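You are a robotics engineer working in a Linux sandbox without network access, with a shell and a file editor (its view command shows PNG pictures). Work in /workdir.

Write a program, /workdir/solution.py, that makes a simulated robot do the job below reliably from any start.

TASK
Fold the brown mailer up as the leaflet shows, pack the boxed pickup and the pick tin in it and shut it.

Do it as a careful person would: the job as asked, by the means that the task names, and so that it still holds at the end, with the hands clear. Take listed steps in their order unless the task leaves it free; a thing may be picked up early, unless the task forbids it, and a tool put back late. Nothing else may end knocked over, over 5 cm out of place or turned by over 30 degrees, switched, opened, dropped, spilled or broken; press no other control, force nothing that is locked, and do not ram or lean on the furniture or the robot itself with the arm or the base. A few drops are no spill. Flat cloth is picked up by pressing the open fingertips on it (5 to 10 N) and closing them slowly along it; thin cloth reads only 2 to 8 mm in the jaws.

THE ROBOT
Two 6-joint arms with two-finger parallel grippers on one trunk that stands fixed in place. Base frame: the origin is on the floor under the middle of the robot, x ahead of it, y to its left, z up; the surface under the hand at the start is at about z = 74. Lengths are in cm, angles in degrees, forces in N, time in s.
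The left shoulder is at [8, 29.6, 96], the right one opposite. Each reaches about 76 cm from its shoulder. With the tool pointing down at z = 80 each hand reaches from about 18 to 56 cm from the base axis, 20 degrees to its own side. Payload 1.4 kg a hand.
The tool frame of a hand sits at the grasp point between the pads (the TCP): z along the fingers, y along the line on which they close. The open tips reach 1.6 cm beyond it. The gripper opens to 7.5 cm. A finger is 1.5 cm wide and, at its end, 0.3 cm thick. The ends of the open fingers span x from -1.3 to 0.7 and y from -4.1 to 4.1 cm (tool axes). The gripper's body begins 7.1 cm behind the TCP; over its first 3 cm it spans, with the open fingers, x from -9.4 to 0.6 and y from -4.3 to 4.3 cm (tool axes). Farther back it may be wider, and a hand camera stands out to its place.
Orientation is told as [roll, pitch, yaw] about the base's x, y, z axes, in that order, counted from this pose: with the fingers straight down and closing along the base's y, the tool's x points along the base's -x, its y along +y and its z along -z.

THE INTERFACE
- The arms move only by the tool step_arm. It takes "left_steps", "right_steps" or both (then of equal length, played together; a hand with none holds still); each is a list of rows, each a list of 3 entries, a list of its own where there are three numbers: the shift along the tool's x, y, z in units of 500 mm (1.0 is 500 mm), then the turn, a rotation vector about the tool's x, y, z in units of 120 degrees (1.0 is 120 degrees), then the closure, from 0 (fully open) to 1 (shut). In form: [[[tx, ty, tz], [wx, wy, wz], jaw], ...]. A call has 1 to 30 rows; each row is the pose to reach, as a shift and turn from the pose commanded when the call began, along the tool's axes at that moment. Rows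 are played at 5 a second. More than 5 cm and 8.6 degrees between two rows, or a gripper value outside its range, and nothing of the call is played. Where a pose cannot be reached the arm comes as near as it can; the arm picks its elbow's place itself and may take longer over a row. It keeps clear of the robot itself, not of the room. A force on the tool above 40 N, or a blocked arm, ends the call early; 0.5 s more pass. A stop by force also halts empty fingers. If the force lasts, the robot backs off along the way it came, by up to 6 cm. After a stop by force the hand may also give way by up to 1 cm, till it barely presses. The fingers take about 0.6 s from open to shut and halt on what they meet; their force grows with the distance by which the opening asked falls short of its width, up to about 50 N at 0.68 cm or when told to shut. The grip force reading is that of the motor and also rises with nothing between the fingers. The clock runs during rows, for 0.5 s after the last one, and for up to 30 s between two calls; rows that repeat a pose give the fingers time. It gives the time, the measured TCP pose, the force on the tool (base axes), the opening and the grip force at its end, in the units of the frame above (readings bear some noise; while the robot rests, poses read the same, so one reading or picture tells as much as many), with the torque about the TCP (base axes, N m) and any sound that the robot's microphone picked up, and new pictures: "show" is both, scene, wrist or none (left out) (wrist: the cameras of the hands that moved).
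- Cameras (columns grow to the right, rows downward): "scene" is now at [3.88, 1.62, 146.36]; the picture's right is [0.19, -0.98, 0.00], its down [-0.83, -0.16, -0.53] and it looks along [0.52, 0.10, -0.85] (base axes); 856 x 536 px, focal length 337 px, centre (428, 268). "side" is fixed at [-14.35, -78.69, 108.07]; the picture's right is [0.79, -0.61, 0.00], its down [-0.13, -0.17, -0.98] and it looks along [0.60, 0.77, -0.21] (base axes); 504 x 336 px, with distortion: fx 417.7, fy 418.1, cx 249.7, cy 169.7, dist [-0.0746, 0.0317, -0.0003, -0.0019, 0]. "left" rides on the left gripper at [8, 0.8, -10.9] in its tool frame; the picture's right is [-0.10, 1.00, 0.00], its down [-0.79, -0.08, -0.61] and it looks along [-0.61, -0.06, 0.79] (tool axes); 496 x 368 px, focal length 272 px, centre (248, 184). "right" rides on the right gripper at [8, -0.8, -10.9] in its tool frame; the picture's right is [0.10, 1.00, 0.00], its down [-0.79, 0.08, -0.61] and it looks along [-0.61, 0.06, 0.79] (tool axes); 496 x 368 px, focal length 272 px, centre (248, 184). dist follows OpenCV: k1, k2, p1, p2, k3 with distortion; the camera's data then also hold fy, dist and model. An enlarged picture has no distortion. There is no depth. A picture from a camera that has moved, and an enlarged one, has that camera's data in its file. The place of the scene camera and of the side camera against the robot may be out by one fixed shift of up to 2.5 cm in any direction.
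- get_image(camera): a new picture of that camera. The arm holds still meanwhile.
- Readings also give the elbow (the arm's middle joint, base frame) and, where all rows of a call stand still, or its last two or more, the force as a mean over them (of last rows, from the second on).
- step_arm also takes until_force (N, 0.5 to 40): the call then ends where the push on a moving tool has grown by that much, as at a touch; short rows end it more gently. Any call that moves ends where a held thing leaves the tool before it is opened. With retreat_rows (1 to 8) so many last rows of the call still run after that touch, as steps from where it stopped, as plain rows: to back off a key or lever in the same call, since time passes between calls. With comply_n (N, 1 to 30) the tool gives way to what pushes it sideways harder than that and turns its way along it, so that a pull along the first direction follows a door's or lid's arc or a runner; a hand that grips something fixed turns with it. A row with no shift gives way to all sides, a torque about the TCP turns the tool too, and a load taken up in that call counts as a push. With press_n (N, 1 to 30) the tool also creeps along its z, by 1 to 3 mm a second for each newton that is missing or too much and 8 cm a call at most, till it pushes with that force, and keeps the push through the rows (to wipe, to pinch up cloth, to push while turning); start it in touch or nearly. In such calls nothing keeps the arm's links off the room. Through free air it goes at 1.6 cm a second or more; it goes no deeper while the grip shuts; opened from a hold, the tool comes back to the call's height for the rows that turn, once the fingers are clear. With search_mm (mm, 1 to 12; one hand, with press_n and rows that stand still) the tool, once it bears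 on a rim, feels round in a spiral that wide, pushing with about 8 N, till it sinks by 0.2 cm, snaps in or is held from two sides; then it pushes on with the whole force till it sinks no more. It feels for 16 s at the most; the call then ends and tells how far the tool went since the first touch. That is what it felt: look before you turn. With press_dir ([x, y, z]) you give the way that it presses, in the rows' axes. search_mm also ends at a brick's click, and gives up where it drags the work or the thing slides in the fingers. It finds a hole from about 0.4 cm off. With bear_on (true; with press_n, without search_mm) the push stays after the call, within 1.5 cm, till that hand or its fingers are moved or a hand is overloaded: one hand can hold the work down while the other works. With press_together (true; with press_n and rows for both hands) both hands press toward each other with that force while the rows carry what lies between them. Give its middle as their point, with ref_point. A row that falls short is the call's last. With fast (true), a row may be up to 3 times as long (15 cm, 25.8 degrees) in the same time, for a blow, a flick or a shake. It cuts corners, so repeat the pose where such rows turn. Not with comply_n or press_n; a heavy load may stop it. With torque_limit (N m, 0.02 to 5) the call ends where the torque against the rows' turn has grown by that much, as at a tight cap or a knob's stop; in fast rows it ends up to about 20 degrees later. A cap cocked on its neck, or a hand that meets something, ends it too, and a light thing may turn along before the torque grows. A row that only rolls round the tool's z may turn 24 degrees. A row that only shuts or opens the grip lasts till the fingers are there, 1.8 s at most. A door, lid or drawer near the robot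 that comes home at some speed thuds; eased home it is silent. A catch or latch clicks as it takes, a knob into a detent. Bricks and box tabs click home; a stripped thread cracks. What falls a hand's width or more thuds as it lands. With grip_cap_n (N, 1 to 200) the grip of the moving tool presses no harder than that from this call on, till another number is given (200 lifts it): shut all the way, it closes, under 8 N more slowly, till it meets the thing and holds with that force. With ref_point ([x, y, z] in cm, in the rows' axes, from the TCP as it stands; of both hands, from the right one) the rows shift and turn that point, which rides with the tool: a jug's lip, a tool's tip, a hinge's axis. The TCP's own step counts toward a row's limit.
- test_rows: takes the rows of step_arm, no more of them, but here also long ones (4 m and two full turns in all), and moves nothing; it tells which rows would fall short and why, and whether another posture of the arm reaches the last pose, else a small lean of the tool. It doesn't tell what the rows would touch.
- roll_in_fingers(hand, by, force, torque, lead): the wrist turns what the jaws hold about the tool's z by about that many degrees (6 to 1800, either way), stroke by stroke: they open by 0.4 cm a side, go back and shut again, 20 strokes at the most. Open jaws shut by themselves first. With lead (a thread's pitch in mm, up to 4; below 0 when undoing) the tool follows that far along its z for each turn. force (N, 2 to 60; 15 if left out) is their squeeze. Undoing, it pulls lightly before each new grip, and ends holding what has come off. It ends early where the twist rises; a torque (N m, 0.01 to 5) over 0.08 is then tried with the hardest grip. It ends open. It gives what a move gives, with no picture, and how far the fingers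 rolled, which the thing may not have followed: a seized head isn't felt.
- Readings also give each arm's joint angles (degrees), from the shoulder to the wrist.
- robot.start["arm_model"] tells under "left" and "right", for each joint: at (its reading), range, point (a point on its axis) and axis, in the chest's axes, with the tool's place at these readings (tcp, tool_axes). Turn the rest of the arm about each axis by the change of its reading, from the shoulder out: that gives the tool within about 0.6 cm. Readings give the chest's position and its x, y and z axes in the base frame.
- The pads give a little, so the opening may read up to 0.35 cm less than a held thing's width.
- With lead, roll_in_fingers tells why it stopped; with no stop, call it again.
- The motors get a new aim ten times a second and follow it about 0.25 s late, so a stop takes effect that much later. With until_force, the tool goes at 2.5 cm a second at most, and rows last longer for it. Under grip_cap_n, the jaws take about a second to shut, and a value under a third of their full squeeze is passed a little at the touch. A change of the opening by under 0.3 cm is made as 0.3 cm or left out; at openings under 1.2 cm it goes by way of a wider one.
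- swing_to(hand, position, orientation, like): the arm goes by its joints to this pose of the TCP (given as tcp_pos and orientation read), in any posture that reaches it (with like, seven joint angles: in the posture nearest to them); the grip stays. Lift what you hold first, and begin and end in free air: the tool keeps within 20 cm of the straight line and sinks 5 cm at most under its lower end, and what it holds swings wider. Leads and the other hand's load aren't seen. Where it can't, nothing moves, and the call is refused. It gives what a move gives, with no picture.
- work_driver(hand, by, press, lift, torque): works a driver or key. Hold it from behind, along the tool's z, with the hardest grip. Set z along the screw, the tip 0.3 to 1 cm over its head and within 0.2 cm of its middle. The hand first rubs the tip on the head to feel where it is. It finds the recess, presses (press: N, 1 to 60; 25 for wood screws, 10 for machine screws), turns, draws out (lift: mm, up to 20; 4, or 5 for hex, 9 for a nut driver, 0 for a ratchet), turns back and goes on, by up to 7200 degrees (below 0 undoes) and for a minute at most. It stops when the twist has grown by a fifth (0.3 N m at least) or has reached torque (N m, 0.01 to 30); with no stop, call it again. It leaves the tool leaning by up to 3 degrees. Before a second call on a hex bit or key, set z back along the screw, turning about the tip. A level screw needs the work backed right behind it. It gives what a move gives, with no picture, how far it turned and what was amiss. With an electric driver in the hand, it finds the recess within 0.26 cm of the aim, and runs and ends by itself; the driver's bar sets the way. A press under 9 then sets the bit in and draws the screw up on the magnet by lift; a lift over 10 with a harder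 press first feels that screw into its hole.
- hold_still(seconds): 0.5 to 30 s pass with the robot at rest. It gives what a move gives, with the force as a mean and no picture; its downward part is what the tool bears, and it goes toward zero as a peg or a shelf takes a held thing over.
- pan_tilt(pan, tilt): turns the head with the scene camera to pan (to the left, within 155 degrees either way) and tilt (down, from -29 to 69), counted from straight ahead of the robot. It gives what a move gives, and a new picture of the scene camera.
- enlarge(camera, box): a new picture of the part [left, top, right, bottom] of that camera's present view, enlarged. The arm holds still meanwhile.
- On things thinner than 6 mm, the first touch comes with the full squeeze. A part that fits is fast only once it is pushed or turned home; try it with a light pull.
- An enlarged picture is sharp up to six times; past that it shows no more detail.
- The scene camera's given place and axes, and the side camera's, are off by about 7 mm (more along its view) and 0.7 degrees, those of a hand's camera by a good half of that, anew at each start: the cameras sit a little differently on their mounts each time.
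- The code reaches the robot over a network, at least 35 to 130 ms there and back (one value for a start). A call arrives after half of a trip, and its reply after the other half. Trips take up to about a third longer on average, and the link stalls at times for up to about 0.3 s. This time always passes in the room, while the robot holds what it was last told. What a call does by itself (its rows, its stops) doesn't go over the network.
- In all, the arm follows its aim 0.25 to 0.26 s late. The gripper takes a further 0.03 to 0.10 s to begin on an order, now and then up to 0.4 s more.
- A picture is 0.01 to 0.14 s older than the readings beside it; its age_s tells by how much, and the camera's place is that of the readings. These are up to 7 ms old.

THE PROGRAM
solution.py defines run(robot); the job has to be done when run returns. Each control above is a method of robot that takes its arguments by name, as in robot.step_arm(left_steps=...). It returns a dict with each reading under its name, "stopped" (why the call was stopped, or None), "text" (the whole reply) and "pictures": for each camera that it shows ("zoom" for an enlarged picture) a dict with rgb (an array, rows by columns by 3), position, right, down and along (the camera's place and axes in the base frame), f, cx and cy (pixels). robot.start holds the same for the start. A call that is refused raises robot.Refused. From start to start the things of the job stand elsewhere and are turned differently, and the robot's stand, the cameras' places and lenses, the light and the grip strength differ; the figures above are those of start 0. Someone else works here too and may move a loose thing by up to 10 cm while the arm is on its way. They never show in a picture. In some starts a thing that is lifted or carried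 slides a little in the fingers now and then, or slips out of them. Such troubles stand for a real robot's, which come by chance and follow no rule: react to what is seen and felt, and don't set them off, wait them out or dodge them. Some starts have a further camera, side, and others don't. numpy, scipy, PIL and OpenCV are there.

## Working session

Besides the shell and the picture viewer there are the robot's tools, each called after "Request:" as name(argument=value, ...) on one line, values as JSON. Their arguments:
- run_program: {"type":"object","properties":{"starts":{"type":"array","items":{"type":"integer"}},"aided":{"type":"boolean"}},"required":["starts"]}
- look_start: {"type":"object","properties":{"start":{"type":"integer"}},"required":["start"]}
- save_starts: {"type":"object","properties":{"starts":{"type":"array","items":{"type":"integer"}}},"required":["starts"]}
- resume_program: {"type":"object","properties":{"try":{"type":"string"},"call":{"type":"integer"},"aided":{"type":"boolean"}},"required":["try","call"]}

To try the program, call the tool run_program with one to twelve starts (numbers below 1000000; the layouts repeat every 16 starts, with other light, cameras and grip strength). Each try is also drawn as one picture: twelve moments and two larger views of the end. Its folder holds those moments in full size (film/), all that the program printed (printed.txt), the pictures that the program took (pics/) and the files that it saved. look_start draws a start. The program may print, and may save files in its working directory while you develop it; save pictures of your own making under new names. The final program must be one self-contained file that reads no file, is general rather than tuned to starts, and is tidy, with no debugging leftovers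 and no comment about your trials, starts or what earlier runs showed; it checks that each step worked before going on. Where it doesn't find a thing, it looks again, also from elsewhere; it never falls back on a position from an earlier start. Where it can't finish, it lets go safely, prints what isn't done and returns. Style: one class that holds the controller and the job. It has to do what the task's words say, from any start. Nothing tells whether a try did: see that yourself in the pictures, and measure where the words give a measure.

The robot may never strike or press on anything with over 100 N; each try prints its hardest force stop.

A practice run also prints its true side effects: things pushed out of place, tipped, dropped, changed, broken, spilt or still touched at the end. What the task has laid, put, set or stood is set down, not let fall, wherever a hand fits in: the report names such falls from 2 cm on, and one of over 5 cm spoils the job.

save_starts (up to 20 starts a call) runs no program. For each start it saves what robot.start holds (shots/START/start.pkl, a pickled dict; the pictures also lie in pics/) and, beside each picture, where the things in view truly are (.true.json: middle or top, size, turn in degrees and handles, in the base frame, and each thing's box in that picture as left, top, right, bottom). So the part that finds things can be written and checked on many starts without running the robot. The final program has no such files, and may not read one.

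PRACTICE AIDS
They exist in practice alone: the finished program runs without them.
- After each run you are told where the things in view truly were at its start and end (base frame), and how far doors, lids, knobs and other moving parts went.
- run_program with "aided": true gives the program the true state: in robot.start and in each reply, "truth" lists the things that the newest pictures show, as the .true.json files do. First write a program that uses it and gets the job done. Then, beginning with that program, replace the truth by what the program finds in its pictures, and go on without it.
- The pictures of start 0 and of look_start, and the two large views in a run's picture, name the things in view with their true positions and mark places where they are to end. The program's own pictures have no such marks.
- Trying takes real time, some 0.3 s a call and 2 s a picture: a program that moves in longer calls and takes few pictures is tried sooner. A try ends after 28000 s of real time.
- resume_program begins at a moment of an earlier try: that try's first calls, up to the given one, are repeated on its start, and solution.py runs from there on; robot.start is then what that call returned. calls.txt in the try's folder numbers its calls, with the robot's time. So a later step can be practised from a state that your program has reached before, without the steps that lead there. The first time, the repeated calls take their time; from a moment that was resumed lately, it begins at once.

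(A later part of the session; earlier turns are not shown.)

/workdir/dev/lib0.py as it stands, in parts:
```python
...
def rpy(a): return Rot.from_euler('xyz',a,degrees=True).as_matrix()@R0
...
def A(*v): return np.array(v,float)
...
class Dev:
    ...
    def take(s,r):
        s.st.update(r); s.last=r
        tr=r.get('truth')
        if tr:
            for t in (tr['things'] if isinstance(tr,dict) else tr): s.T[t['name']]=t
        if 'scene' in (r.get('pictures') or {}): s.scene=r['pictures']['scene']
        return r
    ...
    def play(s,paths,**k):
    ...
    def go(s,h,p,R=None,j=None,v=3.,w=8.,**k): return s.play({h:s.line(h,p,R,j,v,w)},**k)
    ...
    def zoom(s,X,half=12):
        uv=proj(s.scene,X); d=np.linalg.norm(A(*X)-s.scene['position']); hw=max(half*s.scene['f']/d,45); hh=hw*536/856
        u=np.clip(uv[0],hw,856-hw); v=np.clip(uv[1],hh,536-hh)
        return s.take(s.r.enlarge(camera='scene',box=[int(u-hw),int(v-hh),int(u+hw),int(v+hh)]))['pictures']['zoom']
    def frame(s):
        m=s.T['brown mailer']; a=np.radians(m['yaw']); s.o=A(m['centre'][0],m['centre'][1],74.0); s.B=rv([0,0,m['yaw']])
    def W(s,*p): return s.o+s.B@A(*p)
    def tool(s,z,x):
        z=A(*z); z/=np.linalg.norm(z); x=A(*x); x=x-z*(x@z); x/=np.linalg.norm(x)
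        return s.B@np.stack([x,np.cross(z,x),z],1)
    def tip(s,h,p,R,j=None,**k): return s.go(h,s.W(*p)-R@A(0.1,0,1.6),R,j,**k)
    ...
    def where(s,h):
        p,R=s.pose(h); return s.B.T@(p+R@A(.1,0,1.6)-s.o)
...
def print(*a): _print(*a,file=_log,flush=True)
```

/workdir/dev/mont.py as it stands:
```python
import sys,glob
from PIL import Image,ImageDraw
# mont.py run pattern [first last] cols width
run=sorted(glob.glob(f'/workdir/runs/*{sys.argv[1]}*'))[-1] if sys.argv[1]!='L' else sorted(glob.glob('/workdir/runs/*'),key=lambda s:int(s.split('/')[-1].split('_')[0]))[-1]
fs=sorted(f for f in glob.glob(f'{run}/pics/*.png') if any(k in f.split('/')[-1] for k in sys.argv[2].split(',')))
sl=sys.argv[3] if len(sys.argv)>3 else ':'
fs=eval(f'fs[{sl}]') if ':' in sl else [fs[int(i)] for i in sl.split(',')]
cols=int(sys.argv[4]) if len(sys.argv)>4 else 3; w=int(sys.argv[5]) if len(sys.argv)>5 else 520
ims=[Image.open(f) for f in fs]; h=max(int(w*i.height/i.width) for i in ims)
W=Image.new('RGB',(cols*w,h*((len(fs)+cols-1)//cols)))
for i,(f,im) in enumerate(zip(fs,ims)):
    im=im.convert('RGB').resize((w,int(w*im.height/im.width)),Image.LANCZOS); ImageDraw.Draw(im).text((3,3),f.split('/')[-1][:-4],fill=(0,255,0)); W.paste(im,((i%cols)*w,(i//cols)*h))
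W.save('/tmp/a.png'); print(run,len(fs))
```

```bash
cd /workdir; dev/l 1; tail -1 runs/010*/log.txt | cut -c1-1500
```

```text
== runs/010_start14
 left tip [-5.64 -0.1   0.46] err [ 0.31 -0.09  1.12] rot [-2.03  1.3   0.41] F [-5.23  0.48 12.5 ] w 0.0
 right tip [ 5.72 -0.29  3.15] err [ 0.42 -0.27 -0.25] rot [0.05 0.92 0.2 ] F [10.58 -0.61  3.2 ] w 0.0
in [41.5, 1.3, 74.1] -106.0 0 {'rwt': 13.5, 'riw': 3.7, 'row': 141.0}
rel [41.5, 1.3, 74.1] -106.0 0 {'rwt': 13.5, 'riw': 3.7, 'row': 70.5}
 right tip [ 5.65 -0.12  3.35] err [ 0.35 -0.1  -0.05] rot [0.22 0.77 0.2 ] F [ 5.21 -0.38 -0.6 ] w 0.0
in [41.5, 1.3, 74.1] -106.0 0 {'rwt': 13.5, 'riw': 3.7, 'row': 140.2}
rel [41.5, 1.3, 74.1] -106.0 0 {'rwt': 13.5, 'riw': 3.7, 'row': 74.4}
 right tip [ 5.65 -0.2   3.32] err [ 0.35 -0.18 -0.09] rot [0.26 0.55 0.3 ] F [4.93 0.58 1.  ] w 0.0
in [41.5, 1.3, 74.1] -106.0 0 {'rwt': 13.5, 'riw': 3.7, 'row': 140.2}
rel [41.5, 1.3, 74.1] -106.0 0 {'rwt': 13.5, 'riw': 3.7, 'row': 83.0}
 right tip [ 5.69 -0.16  3.23] err [ 0.39 -0.14 -0.17] rot [0.22 0.77 0.2 ] F [7.91 0.71 0.7 ] w 0.0
in [41.5, 1.3, 74.1] -106.0 0 {'rwt': 13.5, 'riw': 3.7, 'row': 140.8}
rel [41.5, 1.3, 74.1] -106.0 0 {'rwt': 13.5, 'riw': 3.7, 'row': 83.2}
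inside [41.5, 1.3, 74.1] -106.0 0 {'rwt': 25.8, 'riw': 10.5, 'row': 73.3}
 right tip [11.08 -0.03  4.14] err [ 0.1  -0.03  0.15] rot [0.73 0.   0.2 ] F [-0.67 -0.92  1.4 ] w 0.0
back [41.5, 1.2, 74.1] -106.0 0 {'rwt': 12.8, 'riw': 2.9, 'row': 64.5}
rel [41.5, 1.2, 74.1] -106.0 0 {'rwt': 12.8, 'riw': 2.9, 'row': 64.8}
 right tip [11.65  0.15  2.18] err [-0.3   0.14 -0.3 ] rot [ 1.77 -0.72  0.  ] F [ 3.35 -2.99  1.3 ] w 0.0
back [41.5, 1.2, 74.1] -106.0 0 {'rwt': 12.8, 'riw': 2.9, 'row': 41.7}
rel [41.5, 1.2, 74.1] -106.0 0 {'rwt': 12.8, 'riw': 2.9, 'row': 63.6}
 right tip [12.57  0.07  0.89] err [-0.38  0.06 -0.09] rot [ 1.87 -0.75 -0.1 ] F [ 3.01 -2.15  1.  ] w 0.0
back [41.4, 1.1, 74.1] -106.0 0 {'rwt': 12.7, 'riw': 2.9, 'row': 7.5}
rel [41.4, 1.1, 74.1] -106.0 0 {'rwt': 12.7, 'riw': 2.9, 'row': 27.9}
{'stopped': None, 'text': "right hand would fall short: row 6, 7, 8 (row 6: the arm can't take that pose from this posture; short by 0.5 cm and 0.0 degrees; no clear posture reaches the last pose from here; it does with 
{'stopped': None, 'text': "right hand would fall short: row 6, 7, 8 (row 6: the arm can't take that pose from this posture; short by 0.5 cm and 0.0 degrees; no clear posture reaches the last pose from here; it does with the tool turned by [14.0, -4.0, 0.0] degrees about the base axes)", 'right hand would fall short': "row 6, 7, 8 (row 6: the arm can't take that pose from this posture; short by 0.5 cm and 0.0 degrees; no clear posture reaches the last pose from here; it does with the tool turned by [14.0, -4.0, 0.0] degrees about the base axes)", 'truth': [{'name': 'brown mailer', 'centre': [41.4, 1.1, 74.1], 'size': [18.6, 11.3, 0.3], 'yaw': -106.0, 'tilt': 0, 'foot_top_z': [74.0, 74.3]}, {'name': 'boxed pickup', 'centre': [41.5, 41.3, 75.3], 'size': [9.0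, 5.0, 2.7], 'yaw': 51.0, 'tilt': 0, 'foot_top_z': [74.0, 76.7]}, {'name': 'brown mailer inside', 'top': [41.8, 1.0, 74.3], 'size': [14.2, 8.6], 'yaw': -106.0}, {'name': 'pick tin', 'centre': [48.2, -34.8, 74.8], 'size': [5.4, 5.4, 1.7], 'yaw': 138.0, 'tilt': 0, 'foot_top_z': [74.0, 75.7]}, {'name': 'brown mailer left outer wall', 'centre': [44.9, 13.4, 74.2], 'moves': 'turns', 'axis': [0.96, -0.27, 0.0], 'pivot': [44.0, 10.1, 74.1], 'now': 0.0, 'shut_open': [90.0, 0.0]}, {'name': 'brown mailer right outer wall', 'centre': [38.0, -10.8, 75.8], 'moves': 'turns', 'axis': [-0.96, 0.27, 0.0], 'pivot': [38.9, -7.8, 74.1], 'now': 27.9, 'shut_open': [90.0, 0.0]}, {'name': 'brown mailer right wall top', 'centre': [37.1, -14.0, 77.6],
```

```bash
cd /workdir
cat > dev/e4.py <<'E'
import pickle
def run(robot):
    d=Dev(robot); d.frame(); out=[]
    d.take(robot.pan_tilt(pan=0,tilt=62))
    d.go('right',[25,-45,98],rpy([0,0,0]),1); d.go('left',[25,45,98],rpy([0,0,0]),1)
    out.append(('scene',d.zoom(d.W(0,8,0),40),None))
    rng=np.random.default_rng(1)
    for h,sg in (('right',1),('left',-1)):
        for i in range(22):
            p=[sg*rng.uniform(2,16),rng.uniform(-9,6),rng.uniform(4,12)]
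            tilt=rng.choice([0,0,25,45,60]); az=np.radians(rng.uniform(-20,80)); t=np.radians(tilt)
            z=A(-sg*np.cos(az)*np.sin(t),np.sin(az)*np.sin(t),-np.cos(t))
            yw=np.radians(rng.uniform(-30,90) if tilt<30 else rng.uniform(-40,0))
            R=d.tool(z,[sg*np.sin(yw),-np.cos(yw),0])
            if tilt>=30: p[2]+=3
            r=d.tip(h,p,R,1); r=d.play({h:[(*d.cmd[h],1)]},show='wrist')
            out.append((h,r['pictures'][h],{k:r[k] for k in r if k.startswith(h)},d.cmd[h]))
        d.go(h,[25,-45*sg,98],rpy([0,0,0]),1)
    pickle.dump((out,d.T,robot.start['arm_model']),open('data.pkl','wb'))
E
cat dev/lib0.py dev/e4.py > solution.py
```

```text
(no output)
```

Request:
run_program(starts=[13,24], aided=true)

```text
start 13: the program ran to its end; ended at 141 s after 94 calls; force stops 0; side effects: none; picture: runs/011_start13/film.png
truly, at the start (base frame, cm): brown mailer middle [35.2, -3.3, 74.1], turned -79.0 degrees; boxed pickup middle [46.8, 24.4, 75.3], turned -12.0 degrees; brown mailer inside top [35.6, -3.2, 74.3], turned -79.0 degrees; pick tin middle [36.5, -35.6, 74.8], turned 139.0 degrees; brown mailer left outer wall middle [32.9, 9.3, 74.1], turned to -0.0 degrees (shut 90.0, open 0.0); brown mailer left wall top middle [32.2, 13.0, 74.1], turned to 0.0 degrees (shut 90.0, open 0.0); brown mailer left front ear middle [24.3, 6.4, 74.1], turned to -0.0 degrees (shut 90.0, open 0.0); brown mailer left inner wall middle [31.5, 16.6, 74.1], turned to 0.0 degrees (shut 90.0, open 0.0); brown mailer left back ear middle [41.9, 9.6, 74.1], turned to 0.0 degrees (shut 90.0, open 0.0); brown mailer front wall middle [26.3, -5.0, 74.1], turned to 0.0 degrees (shut 90.0, open 0.0); brown mailer back wall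 middle [44.2, -1.6, 74.1], turned to -0.0 degrees (shut 90.0, open 0.0); brown mailer right wall top middle [38.3, -19.6, 74.1], turned to 0.0 degrees (shut 90.0, open 0.0); brown mailer right inner wall middle [38.9, -23.3, 74.1], turned to 0.0 degrees (shut 90.0, open 0.0); brown mailer right front ear middle [28.5, -16.3, 74.1], turned to -0.0 degrees (shut 90.0, open 0.0); brown mailer right outer wall middle [37.6, -15.9, 74.1], turned to -0.0 degrees (shut 90.0, open 0.0); brown mailer left lid wing middle [51.0, 10.6, 74.1], turned to 0.0 degrees (shut 90.0, open 0.0)
truly, at the end (base frame, cm): brown mailer middle [35.2, -3.3, 74.1], turned -79.0 degrees; boxed pickup middle [46.8, 24.4, 75.3], turned -12.0 degrees; brown mailer inside top [35.6, -3.2, 74.3], turned -79.0 degrees; pick tin middle [36.5, -35.6, 74.8], turned 139.0 degrees; brown mailer left inner wall middle [31.5, 16.6, 74.1], turned to 0.0 degrees (shut 90.0, open 0.0); brown mailer right inner wall middle [38.9, -23.3, 74.1], turned to 0.0 degrees (shut 90.0, open 0.0); brown mailer right front ear middle [28.5, -16.3, 74.1], turned to -0.0 degrees (shut 90.0, open 0.0); brown mailer right wall top middle [38.3, -19.6, 74.1], turned to 0.0 degrees (shut 90.0, open 0.0); brown mailer left wall top middle [32.2, 13.0, 74.1], turned to 0.0 degrees (shut 90.0, open 0.0); brown mailer right outer wall middle [37.6, -15.9, 74.1], turned to -0.0 degrees (shut 90.0, open 0.0); brown mailer left outer wall middle [32.9, 9.3, 74.1], turned to -0.0 degrees (shut 90.0, open 0.0)
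truly, parts that move: brown mailer left outer wall turns from 90 (shut) to 0 (open) degrees: -0 at the start, -0 to -0 on the way, -0 at the end; brown mailer left wall top turns from 90 (shut) to 0 (open) degrees: 0 at the start, 0 to 0 on the way, 0 at the end; brown mailer left front ear turns from 90 (shut) to 0 (open) degrees: -0 at the start, -0 to -0 on the way, -0 at the end; brown mailer left inner wall turns from 90 (shut) to 0 (open) degrees: 0 at the start, 0 to 0 on the way, 0 at the end; brown mailer left back ear turns from 90 (shut) to 0 (open) degrees: 0 at the start, 0 to 0 on the way, 0 at the end; brown mailer front wall turns from 90 (shut) to 0 (open) degrees: 0 at the start, 0 to 0 on the way, 0 at the end; brown mailer back wall turns from 90 (shut) to 0 (open) degrees: -0 at the start, -0 to -0 on the way, -0 at the end; brown mailer right wall top turns from 90 (shut) to 0 (open) degrees: 0 at the start, 0 to 0 on the way, 0 at the end

start 24: the program ran to its end; ended at 137 s after 94 calls; force stops 0; side effects: none; picture: runs/011_start24/film.png
truly, at the start (base frame, cm): brown mailer middle [35.0, 3.7, 74.1], turned -77.0 degrees; boxed pickup middle [48.4, 48.5, 75.3], turned -43.0 degrees; brown mailer inside top [35.4, 3.7, 74.3], turned -77.0 degrees; pick tin middle [40.9, -35.8, 74.8], turned 62.0 degrees; brown mailer left inner wall middle [30.5, 23.5, 74.1], turned to 0.0 degrees (shut 90.0, open 0.0); brown mailer right inner wall middle [39.5, -16.2, 74.1], turned to 0.0 degrees (shut 90.0, open 0.0); brown mailer left wall top middle [31.4, 19.8, 74.1], turned to 0.0 degrees (shut 90.0, open 0.0); brown mailer right wall top middle [38.6, -12.5, 74.1], turned to 0.0 degrees (shut 90.0, open 0.0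); brown mailer left outer wall middle [32.2, 16.2, 74.1], turned to -0.0 degrees (shut 90.0, open 0.0); brown mailer left back ear middle [41.2, 16.9, 74.1], turned to 0.0 degrees (shut 90.0, open 0.0)
truly, at the end (base frame, cm): brown mailer middle [35.0, 3.7, 74.1], turned -77.0 degrees; boxed pickup middle [48.4, 48.5, 75.3], turned -43.0 degrees; brown mailer inside top [35.4, 3.7, 74.3], turned -77.0 degrees; pick tin middle [40.9, -35.8, 74.8], turned 62.0 degrees; brown mailer left inner wall middle [30.5, 23.5, 74.1], turned to 0.0 degrees (shut 90.0, open 0.0); brown mailer left wall top middle [31.4, 19.8, 74.1], turned to 0.0 degrees (shut 90.0, open 0.0); brown mailer left outer wall middle [32.2, 16.2, 74.1], turned to -0.0 degrees (shut 90.0, open 0.0); brown mailer left front ear middle [23.7, 12.9, 74.1], turned to -0.0 degrees (shut 90.0, open 0.0); brown mailer left back ear middle [41.2, 16.9, 74.1], turned to 0.0 degrees (shut 90.0, open 0.0); brown mailer left lid wing middle [50.2, 18.1, 74.1], turned to 0.0 degrees (shut 90.0, open 0.0); brown mailer right inner wall middle [39.5, -16.2, 74.1], turned to 0.0 degrees (shut 90.0, open 0.0); brown mailer right front ear middle [28.8, -9.5, 74.1], turned to -0.0 degrees (shut 90.0, open 0.0); brown mailer right wall top middle [38.6, -12.5, 74.1], turned to 0.0 degrees (shut 90.0, open 0.0)
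truly, parts that move: brown mailer left inner wall turns from 90 (shut) to 0 (open) degrees: 0 at the start, 0 to 0 on the way, 0 at the end; brown mailer right inner wall turns from 90 (shut) to 0 (open) degrees: 0 at the start, 0 to 0 on the way, 0 at the end; brown mailer left wall top turns from 90 (shut) to 0 (open) degrees: 0 at the start, 0 to 0 on the way, 0 at the end; brown mailer right wall top turns from 90 (shut) to 0 (open) degrees: 0 at the start, 0 to 0 on the way, 0 at the end; brown mailer left outer wall turns from 90 (shut) to 0 (open) degrees: -0 at the start, -0 to -0 on the way, -0 at the end; brown mailer left back ear turns from 90 (shut) to 0 (open) degrees: 0 at the start, 0 to 0 on the way, 0 at the end; brown mailer right front ear turns from 90 (shut) to 0 (open) degrees: -0 at the start, -0 to -0 on the way, -0 at the end; brown mailer left front ear turns from 90 (shut) to 0 (open) degrees: -0 at the start, -0 to -0 on the way, -0 at the end
```

```bash
cd /workdir; dev/l 2; python3 dev/mont.py 011_start13 right,left 2::3 5 330
```

```text
== runs/011_start13
== runs/011_start24
/workdir/runs/011_start13 15
```

View /tmp/a.png

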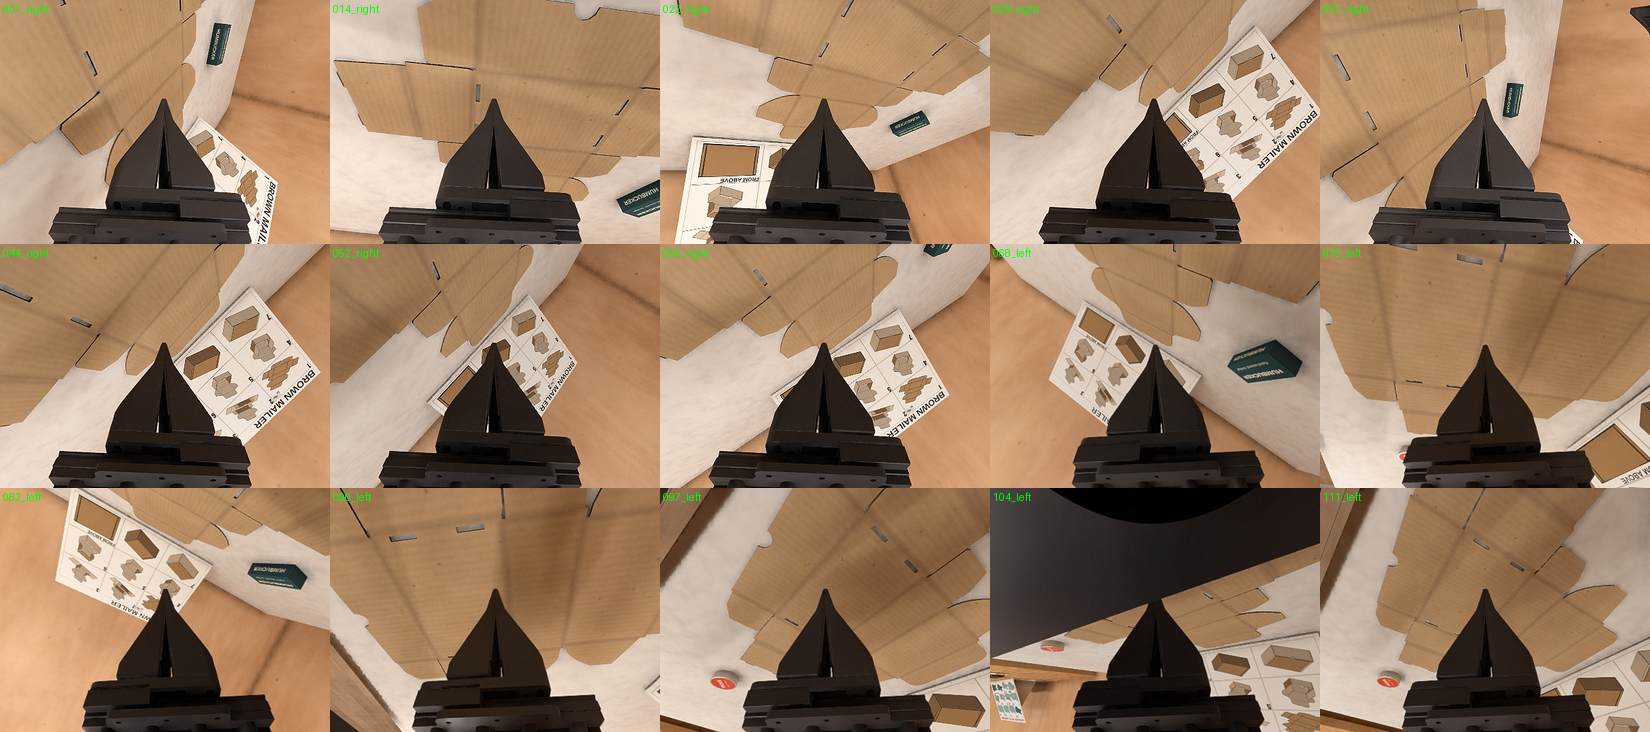

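```bash
cd /workdir; cat > dev/flatfit.py <<'E'
import sys; sys.path.insert(0,'/workdir/dev')
import numpy as np,cv2,pickle
from scipy.spatial.transform import Rotation as Rot
from PIL import Image
np.set_printoptions(precision=2,suppress=True,linewidth=170)
def rv(v): return Rot.from_rotvec(np.radians(v)).as_matrix()
def ang(R): return np.degrees(Rot.from_matrix(R).as_rotvec())
def A(*v): return np.array(v,float)
TH=.3
SEG=[[(0,-11.45),(.7,-11.75),(1,-12.45)],[(1,-12.45),(9,-12.45)],[(9,-12.3),(11.6,-12.1),(14.05,-10.7),(14.05,-6.1)],[(14.2,-5.65),(16.23,-5.65)],[(16.3,-5.25),(23.68,-5.0),(23.68,-3.9)],[(23.68,-1.9),(23.68,1.9)],[(23.68,3.9),(23.68,5),(16.3,5.25)],
[(16.23,5.65),(14.2,5.65)],[(14.05,6.1),(14.05,10.7),(11.6,12.1),(10,12.22)],[(10.2,13.3),(11.4,14.1),(12.2,14.9),(14.05,17.3),(14.05,20.6),(8.2,22.8)],[(7.7,23.6),(7.7,27.65),(7.5,28.5),(7.1,29.1),(6.5,29.5),(5.7,29.65),(0,29.65)]]
def samples(SEG,step=.4):
    P=[];N=[];I=[];k=0
    for s in SEG:
        for a,b in zip(s[:-1],s[1:]):
            a=A(*a);b=A(*b);L=np.linalg.norm(b-a);n=max(1,int(L/step));t=(b-a)/L
            for u in (np.arange(n)+.5)/n:
                for m in (1,-1):
                    q=a+(b-a)*u; P.append([q[0]*m,q[1],0]);N.append([t[1]*m,-t[0],0]);I.append((k,u,m))
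            k+=1
    return np.array(P),np.array(N),np.array(I)
P0,N0,I0=samples(SEG)
def camof(p): return np.stack([p['right'],p['down'],p['along']],1),np.array(p['position'])
def pr(p,C,c,X):
    d=(X-c)@C; return np.stack([p['cx']+p['f']*d[:,0]/d[:,2],p['cy']+p['f']*d[:,1]/d[:,2]],1),d[:,2]
def prep(p):
    im=p['rgb'].astype(np.float32)+6
    im=cv2.GaussianBlur(im,(0,0),.7); L=np.log(im)
    return L[...,2],L[...,0]-L[...,2]
def samp(im,uv): return cv2.remap(im,(uv[...,0]-.5).astype(np.float32),(uv[...,1]-.5).astype(np.float32),cv2.INTER_LINEAR,borderMode=cv2.BORDER_CONSTANT,borderValue=np.nan)
def fit(p,C,c,ranges=(40,40,25,15,8,4,3,3),sig=(1.,4.)):
    lb,ch=prep(p); C0,c0=C.copy(),c.copy()
    for rg in ranges:
        P=P0.copy(); P[:,2]=np.where(((c-P)*N0).sum(1)>0,0,TH)
        uv,z=pr(p,C,c,P); Tn=np.cross([0,0,1],N0); t=pr(p,C,c,P+.01*Tn)[0]-uv; t/=np.linalg.norm(t,axis=1,keepdims=True)
        n=np.stack([t[:,1],-t[:,0]],1); n*=np.sign((n*(pr(p,C,c,P+.01*N0)[0]-uv)).sum(1))[:,None]
        s=np.arange(-rg-4,rg+4.1,.5); U=uv[:,None]+s[None,:,None]*n[:,None]
        b=samp(lb,U); h=samp(ch,U)
        g=(b[:,10:-6]-b[:,6:-10]); dh=h[:,:-16]-h[:,16:]; ss=s[8:-8]
        sc=np.where((dh>.22)&(b[:,16:]>np.log(70))&(g>.1),g,0); sc=np.nan_to_num(sc)*np.exp(-.5*(ss/rg)**2)
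        k=sc.argmax(1); ok=(sc.max(1)>0)&(z>3)&(k>0)&(k<len(ss)-1); k=np.clip(k,1,len(ss)-2); i=np.arange(len(k))
        g=np.nan_to_num(g); den=g[i,k-1]-2*g[i,k]+g[i,k+1]; off=ss[k]+.5*np.clip(.5*(g[i,k-1]-g[i,k+1])/np.where(den<-1e-6,den,-1),-1,1)
        tgt=uv+off[:,None]*n
        for it in range(4):
            res=lambda C,c:((pr(p,C,c,P[ok])[0]-tgt[ok])*n[ok]).sum(1)
            r=res(C,c); J=np.stack([(res(C,c+e*.01)-r)/.01 for e in np.eye(3)]+[(res(rv(e*.01)@C,c)-r)/.01 for e in np.eye(3)],1)
            sc_=max(rg/6,.5); w=1/(1+(r/sc_)**2)/sc_**2/4
            W=np.diag([1/sig[0]**2]*3+[1/sig[1]**2]*3); x=np.r_[c-c0,ang(C@C0.T)]
            H=J.T@(w[:,None]*J)+W; dx=-np.linalg.solve(H,J.T@(w*r)+W@x); c=c+dx[:3]; C=rv(dx[3:])@C
    r=res(C,c); scale=np.abs((n*(pr(p,C,c,P+.01*N0)[0]-uv)).sum(1))/.01
    return C,c,dict(ok=ok,r=r,cm=-r/scale[ok],uv=uv,tgt=tgt,H=H)
if __name__=='__main__':
    R0=np.diag([-1.,1,-1]); allr=[];OUT={}
    for run in sys.argv[1:]:
        out,T,am=pickle.load(open(f'/workdir/runs/{run}/data.pkl','rb'))
        m=T['brown mailer']; o=A(*m['centre'][:2],74); 
        v=A(*T['brown mailer right inner wall']['centre'])-A(*T['brown mailer left inner wall']['centre']); B=rv([0,0,np.degrees(np.arctan2(v[1],v[0]))])
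        OUT[run]=[]
        for e in out:
            p=e[1]; C,c=camof(p); Cb,cb=B.T@C,B.T@(c-o)
            C1,c1,f=fit(p,Cb,cb); C1,c1,f=fit(p,C1,c1,(15,8,4,3,3))
            good=np.abs(f['r'])<1.5
            if good.sum()>100: allr+= [(*I0[f['ok']][j],f['cm'][j]) for j in np.where(np.abs(f['cm'])<.4)[0]]
            Cw,cw=B@C1,B@c1+o
            if e[0]=='scene': print('scene',cw-c,ang(Cw@C.T),good.sum(),np.std(f['r'][good])); continue
            h=e[0]; pt=A(*e[2][h+'_tcp_pos']); Rt=Rot.from_euler('xyz',e[2][h+'_orientation'],degrees=True).as_matrix()@R0
            D=Cw@C.T; tip=pt+1.6*Rt[:,2]; tipt=cw+D@(tip-c)
            sd=np.sqrt(np.diag(np.linalg.inv(f['H'])))
            print(h[0],tip.round(0),'z',Rt[:,2].round(1),'dtip',tipt-tip,'drot',ang(D).round(1),'tool',(Rt.T@ang(D)).round(1),good.sum(),f['ok'].sum(),sd[:3].max().round(2))
            OUT[run].append((h,e[2],pt,Rt,cw+D@(pt-c),D@Rt,good.sum(),sd,(C,c,Cw,cw)))
        OUT[run]=(OUT[run],am)
    pickle.dump(OUT,open('/tmp/errs.pkl','wb'))
    a=np.array(allr); k=0
    for s in SEG:
        for q,b in zip(s[:-1],s[1:]):
            m=a[a[:,0]==k]; k+=1
            if len(m)>5: print(q,b,len(m),np.median(m[m[:,1]<=.5,3]).round(2),np.median(m[m[:,1]>=.5,3]).round(2))
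E
python3 dev/flatfit.py 011_start13 011_start24 > /tmp/o.txt 2>&1; sed -n '1,14p;24,34p;46,56p' /tmp/o.txt; tail -n 26 /tmp/o.txt
```

```text
scene [-0.32 -1.19 -1.57] [ 0.27 -0.24  0.13] 350 0.46897891757000854
r [ 42. -11.  82.] z [ 0.   0.9 -0.5] dtip [-0.38  0.37 -0.04] drot [-1.5 -0.6 -1.9] tool [ 1.3 -2.1  0.4] 126 128 0.12
r [ 35. -17.  85.] z [-0.4  0.8 -0.5] dtip [-0.49  0.35 -0.92] drot [-2.4 -1.1 -0.5] tool [ 2.5 -1.   0.3] 183 200 0.07
r [ 33. -13.  84.] z [ 0.  0. -1.] dtip [ 0.44  0.54 -0.57] drot [ 0.4 -3.7 -3.1] tool [-0.6 -3.7  3.1] 145 146 0.08
r [ 31. -12.  80.] z [ 0.  0. -1.] dtip [ 0.25  0.79 -0.32] drot [ 0.3 -3.7 -3.2] tool [ 0.6 -3.6  3.2] 145 152 0.09
r [ 43. -11.  86.] z [ 0.  0. -1.] dtip [-0.09  0.84 -0.33] drot [-0.2 -3.9 -3.4] tool [ 1.2 -3.8  3.4] 149 150 0.12
r [42. -6. 85.] z [-0.2  0.7 -0.7] dtip [-0.29  0.51 -0.43] drot [-1.7 -1.7 -2. ] tool [ 1.4 -2.7  0.7] 129 139 0.12
r [ 38. -16.  85.] z [ 0.2  0.4 -0.9] dtip [-0.15  0.58  0.23] drot [-0.3 -2.3 -3.6] tool [ 2.5 -2.6  2.3] 212 213 0.1
r [36. -6. 85.] z [ 0.  0. -1.] dtip [-0.03  0.84 -0.49] drot [ 0.5 -4.  -3.2] tool [ 0.4 -4.   3.2] 152 154 0.15
r [ 37. -17.  85.] z [-0.2  0.8 -0.5] dtip [-0.25  0.33 -0.82] drot [-2.  -0.9 -0.8] tool [ 2.  -1.1  0.2] 180 182 0.05
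r [ 40. -14.  82.] z [ 0.5  0.5 -0.7] dtip [-0.34  0.22  1.33] drot [ 0.6 -1.3 -3.8] tool [-0.3 -3.2  2.4] 150 152 0.11
r [40. -6. 88.] z [ 0.2  0.8 -0.5] dtip [-0.13  0.22  0.5 ] drot [ 0.2 -0.7 -2.7] tool [-0.4 -2.6  0.8] 167 167 0.13
r [36. -5. 87.] z [ 0.7  0.5 -0.5] dtip [-0.34  0.22  1.29] drot [ 2.7 -1.3 -2.6] tool [-2.  -2.4  2.4] 155 156 0.27
r [37. -8. 87.] z [-0.2  0.8 -0.5] dtip [ 0.23  0.34 -0.71] drot [-1.2  0.1 -0.3] tool [ 1.1 -0.3  0.5] 99 99 0.23
l [35. 11. 81.] z [-0. -0. -1.] dtip [-0.28 -0.09 -0.2 ] drot [-1.9 -2.1 -3.3] tool [ 2.7 -0.9  3.3] 106 109 0.09
l [30.  1. 81.] z [ 0.2 -0.4 -0.9] dtip [-0.2  -0.29  0.06] drot [-1.  -2.4 -2.6] tool [ 0.8 -1.8  3.1] 187 191 0.1
l [35. 13. 87.] z [ 0.5 -0.4 -0.7] dtip [-0.5  -0.54  0.45] drot [ 1.  -3.2 -2. ] tool [ 1.3 -1.4  3.4] 186 187 0.15
l [32.  8. 82.] z [ 0.5 -0.5 -0.7] dtip [-0.17 -0.42  0.26] drot [ 0.5 -3.5 -2.2] tool [ 1.9 -0.5  3.7] 158 160 0.07
l [33.  0. 87.] z [ 0.8 -0.3 -0.5] dtip [-0.74 -0.71  0.19] drot [ 1.4 -2.1 -1.9] tool [1.5 0.1 2.8] 175 175 0.19
l [40.  2. 81.] z [ 0. -0. -1.] dtip [-0.17 -0.41 -0.21] drot [-1.8 -1.2 -2.5] tool [-0.1 -2.2  2.5] 134 140 0.08
l [37.  1. 83.] z [ 0.2 -0.8 -0.5] dtip [-0.47  0.11  0.14] drot [-0.7 -4.4 -2.5] tool [1.8 0.1 4.8] 95 95 0.2
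l [39.  5. 83.] z [ 0. -0. -1.] dtip [-0.31 -0.65  0.06] drot [-1.3 -1.3 -2.4] tool [ 0.7 -1.7  2.4] 155 162 0.13
l [31.  2. 89.] z [ 0.9 -0.  -0.5] dtip [-0.85 -0.94 -0.08] drot [ 1.4 -0.5 -1.6] tool [0.8 0.1 2. ] 151 152 0.28
l [35.  4. 81.] z [ 0.  0. -1.] dtip [-0.35 -0.8  -0.16] drot [-1.1 -1.5 -2.5] tool [ 0.6 -1.8  2.5] 177 191 0.06
l [33. -1. 89.] z [ 0.6 -0.3 -0.7] dtip [-0.63 -0.59  0.02] drot [ 0.9 -1.9 -2.3] tool [ 1.5 -0.2  2.8] 186 186 0.17
scene [-2.34 -0.8   0.49] [ 0.15 -0.31 -0.24] 323 0.4617935599749991
r [42. -4. 82.] z [-0.   0.9 -0.5] dtip [ 0.1   0.69 -0.37] drot [-0.9 -1.3 -0. ] tool [ 0.8 -0.8 -1.1] 126 126 0.12
r [ 35. -10.  85.] z [-0.4  0.8 -0.5] dtip [ 0.12  0.94 -0.99] drot [-0.  -1.5  1. ] tool [ 0.8  0.1 -1.6] 151 158 0.06
r [33. -6. 84.] z [ 0.  0. -1.] dtip [ 0.6   0.21 -0.98] drot [ 0.2 -1.2  0.6] tool [-0.2 -1.2 -0.6] 142 142 0.08
r [31. -5. 80.] z [-0.  0. -1.] dtip [ 0.51  0.34 -0.73] drot [-0.3 -1.1  0.4] tool [ 0.6 -1.  -0.4] 146 150 0.09
r [42. -3. 86.] z [-0.  0. -1.] dtip [ 0.19  0.46 -0.83] drot [-0.6 -1.3  0.2] tool [ 0.9 -1.1 -0.2] 143 144 0.11
r [42.  1. 85.] z [-0.3  0.7 -0.7] dtip [ 0.05  0.59 -0.78] drot [-0.6 -1.4  0.5] tool [ 1.  -0.7 -1.1] 132 140 0.12
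r [38. -9. 85.] z [ 0.1  0.4 -0.9] dtip [ 0.28  0.56 -0.37] drot [-0.7 -1.1 -0.2] tool [ 1.2 -0.5 -0.4] 220 222 0.1
r [36.  1. 85.] z [ 0.  0. -1.] dtip [ 0.29  0.35 -0.94] drot [-0.2 -1.5  0.4] tool [ 0.6 -1.4 -0.4] 154 156 0.15
r [ 37. -10.  85.] z [-0.3  0.8 -0.5] dtip [ 0.34  0.82 -0.83] drot [-0.3 -1.5  0.7] tool [ 0.7 -0.1 -1.5] 178 181 0.05
r [40. -7. 83.] z [ 0.5  0.5 -0.7] dtip [0.13 0.25 0.19] drot [-1.  -0.5 -0.6] tool [ 0.7 -1.  -0.4] 154 155 0.11
(0.7, -11.75) (1, -12.45) 46 -0.12 -0.12
(1, -12.45) (9, -12.45) 729 -0.0 -0.0
(9, -12.3) (11.6, -12.1) 165 -0.06 -0.05
(11.6, -12.1) (14.05, -10.7) 186 -0.0 -0.0
(14.05, -10.7) (14.05, -6.1) 512 0.01 0.01
(14.2, -5.65) (16.23, -5.65) 248 0.08 0.07
(16.3, -5.25) (23.68, -5.0) 697 0.04 0.01
(23.68, -5.0) (23.68, -3.9) 38 -0.14 -0.12
(23.68, -1.9) (23.68, 1.9) 283 -0.09 -0.07
(23.68, 3.9) (23.68, 5) 78 -0.1 -0.14
(23.68, 5) (16.3, 5.25) 1800 -0.01 0.02
(16.23, 5.65) (14.2, 5.65) 567 0.04 0.05
(14.05, 6.1) (14.05, 10.7) 1346 0.01 0.02
(14.05, 10.7) (11.6, 12.1) 842 -0.03 -0.04
(11.6, 12.1) (10, 12.22) 476 -0.06 -0.08
(10.2, 13.3) (11.4, 14.1) 339 -0.03 -0.04
(11.4, 14.1) (12.2, 14.9) 227 -0.05 -0.03
(12.2, 14.9) (14.05, 17.3) 783 0.01 0.01
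(14.05, 17.3) (14.05, 20.6) 869 0.02 0.02
(14.05, 20.6) (8.2, 22.8) 1534 0.01 -0.03
(7.7, 23.6) (7.7, 27.65) 949 -0.03 -0.01
(7.7, 27.65) (7.5, 28.5) 188 -0.04 -0.04
(7.5, 28.5) (7.1, 29.1) 95 -0.09 -0.09
(7.1, 29.1) (6.5, 29.5) 93 -0.08 -0.08
(6.5, 29.5) (5.7, 29.65) 184 -0.04 -0.01
(5.7, 29.65) (0, 29.65) 1352 0.02 0.02
```

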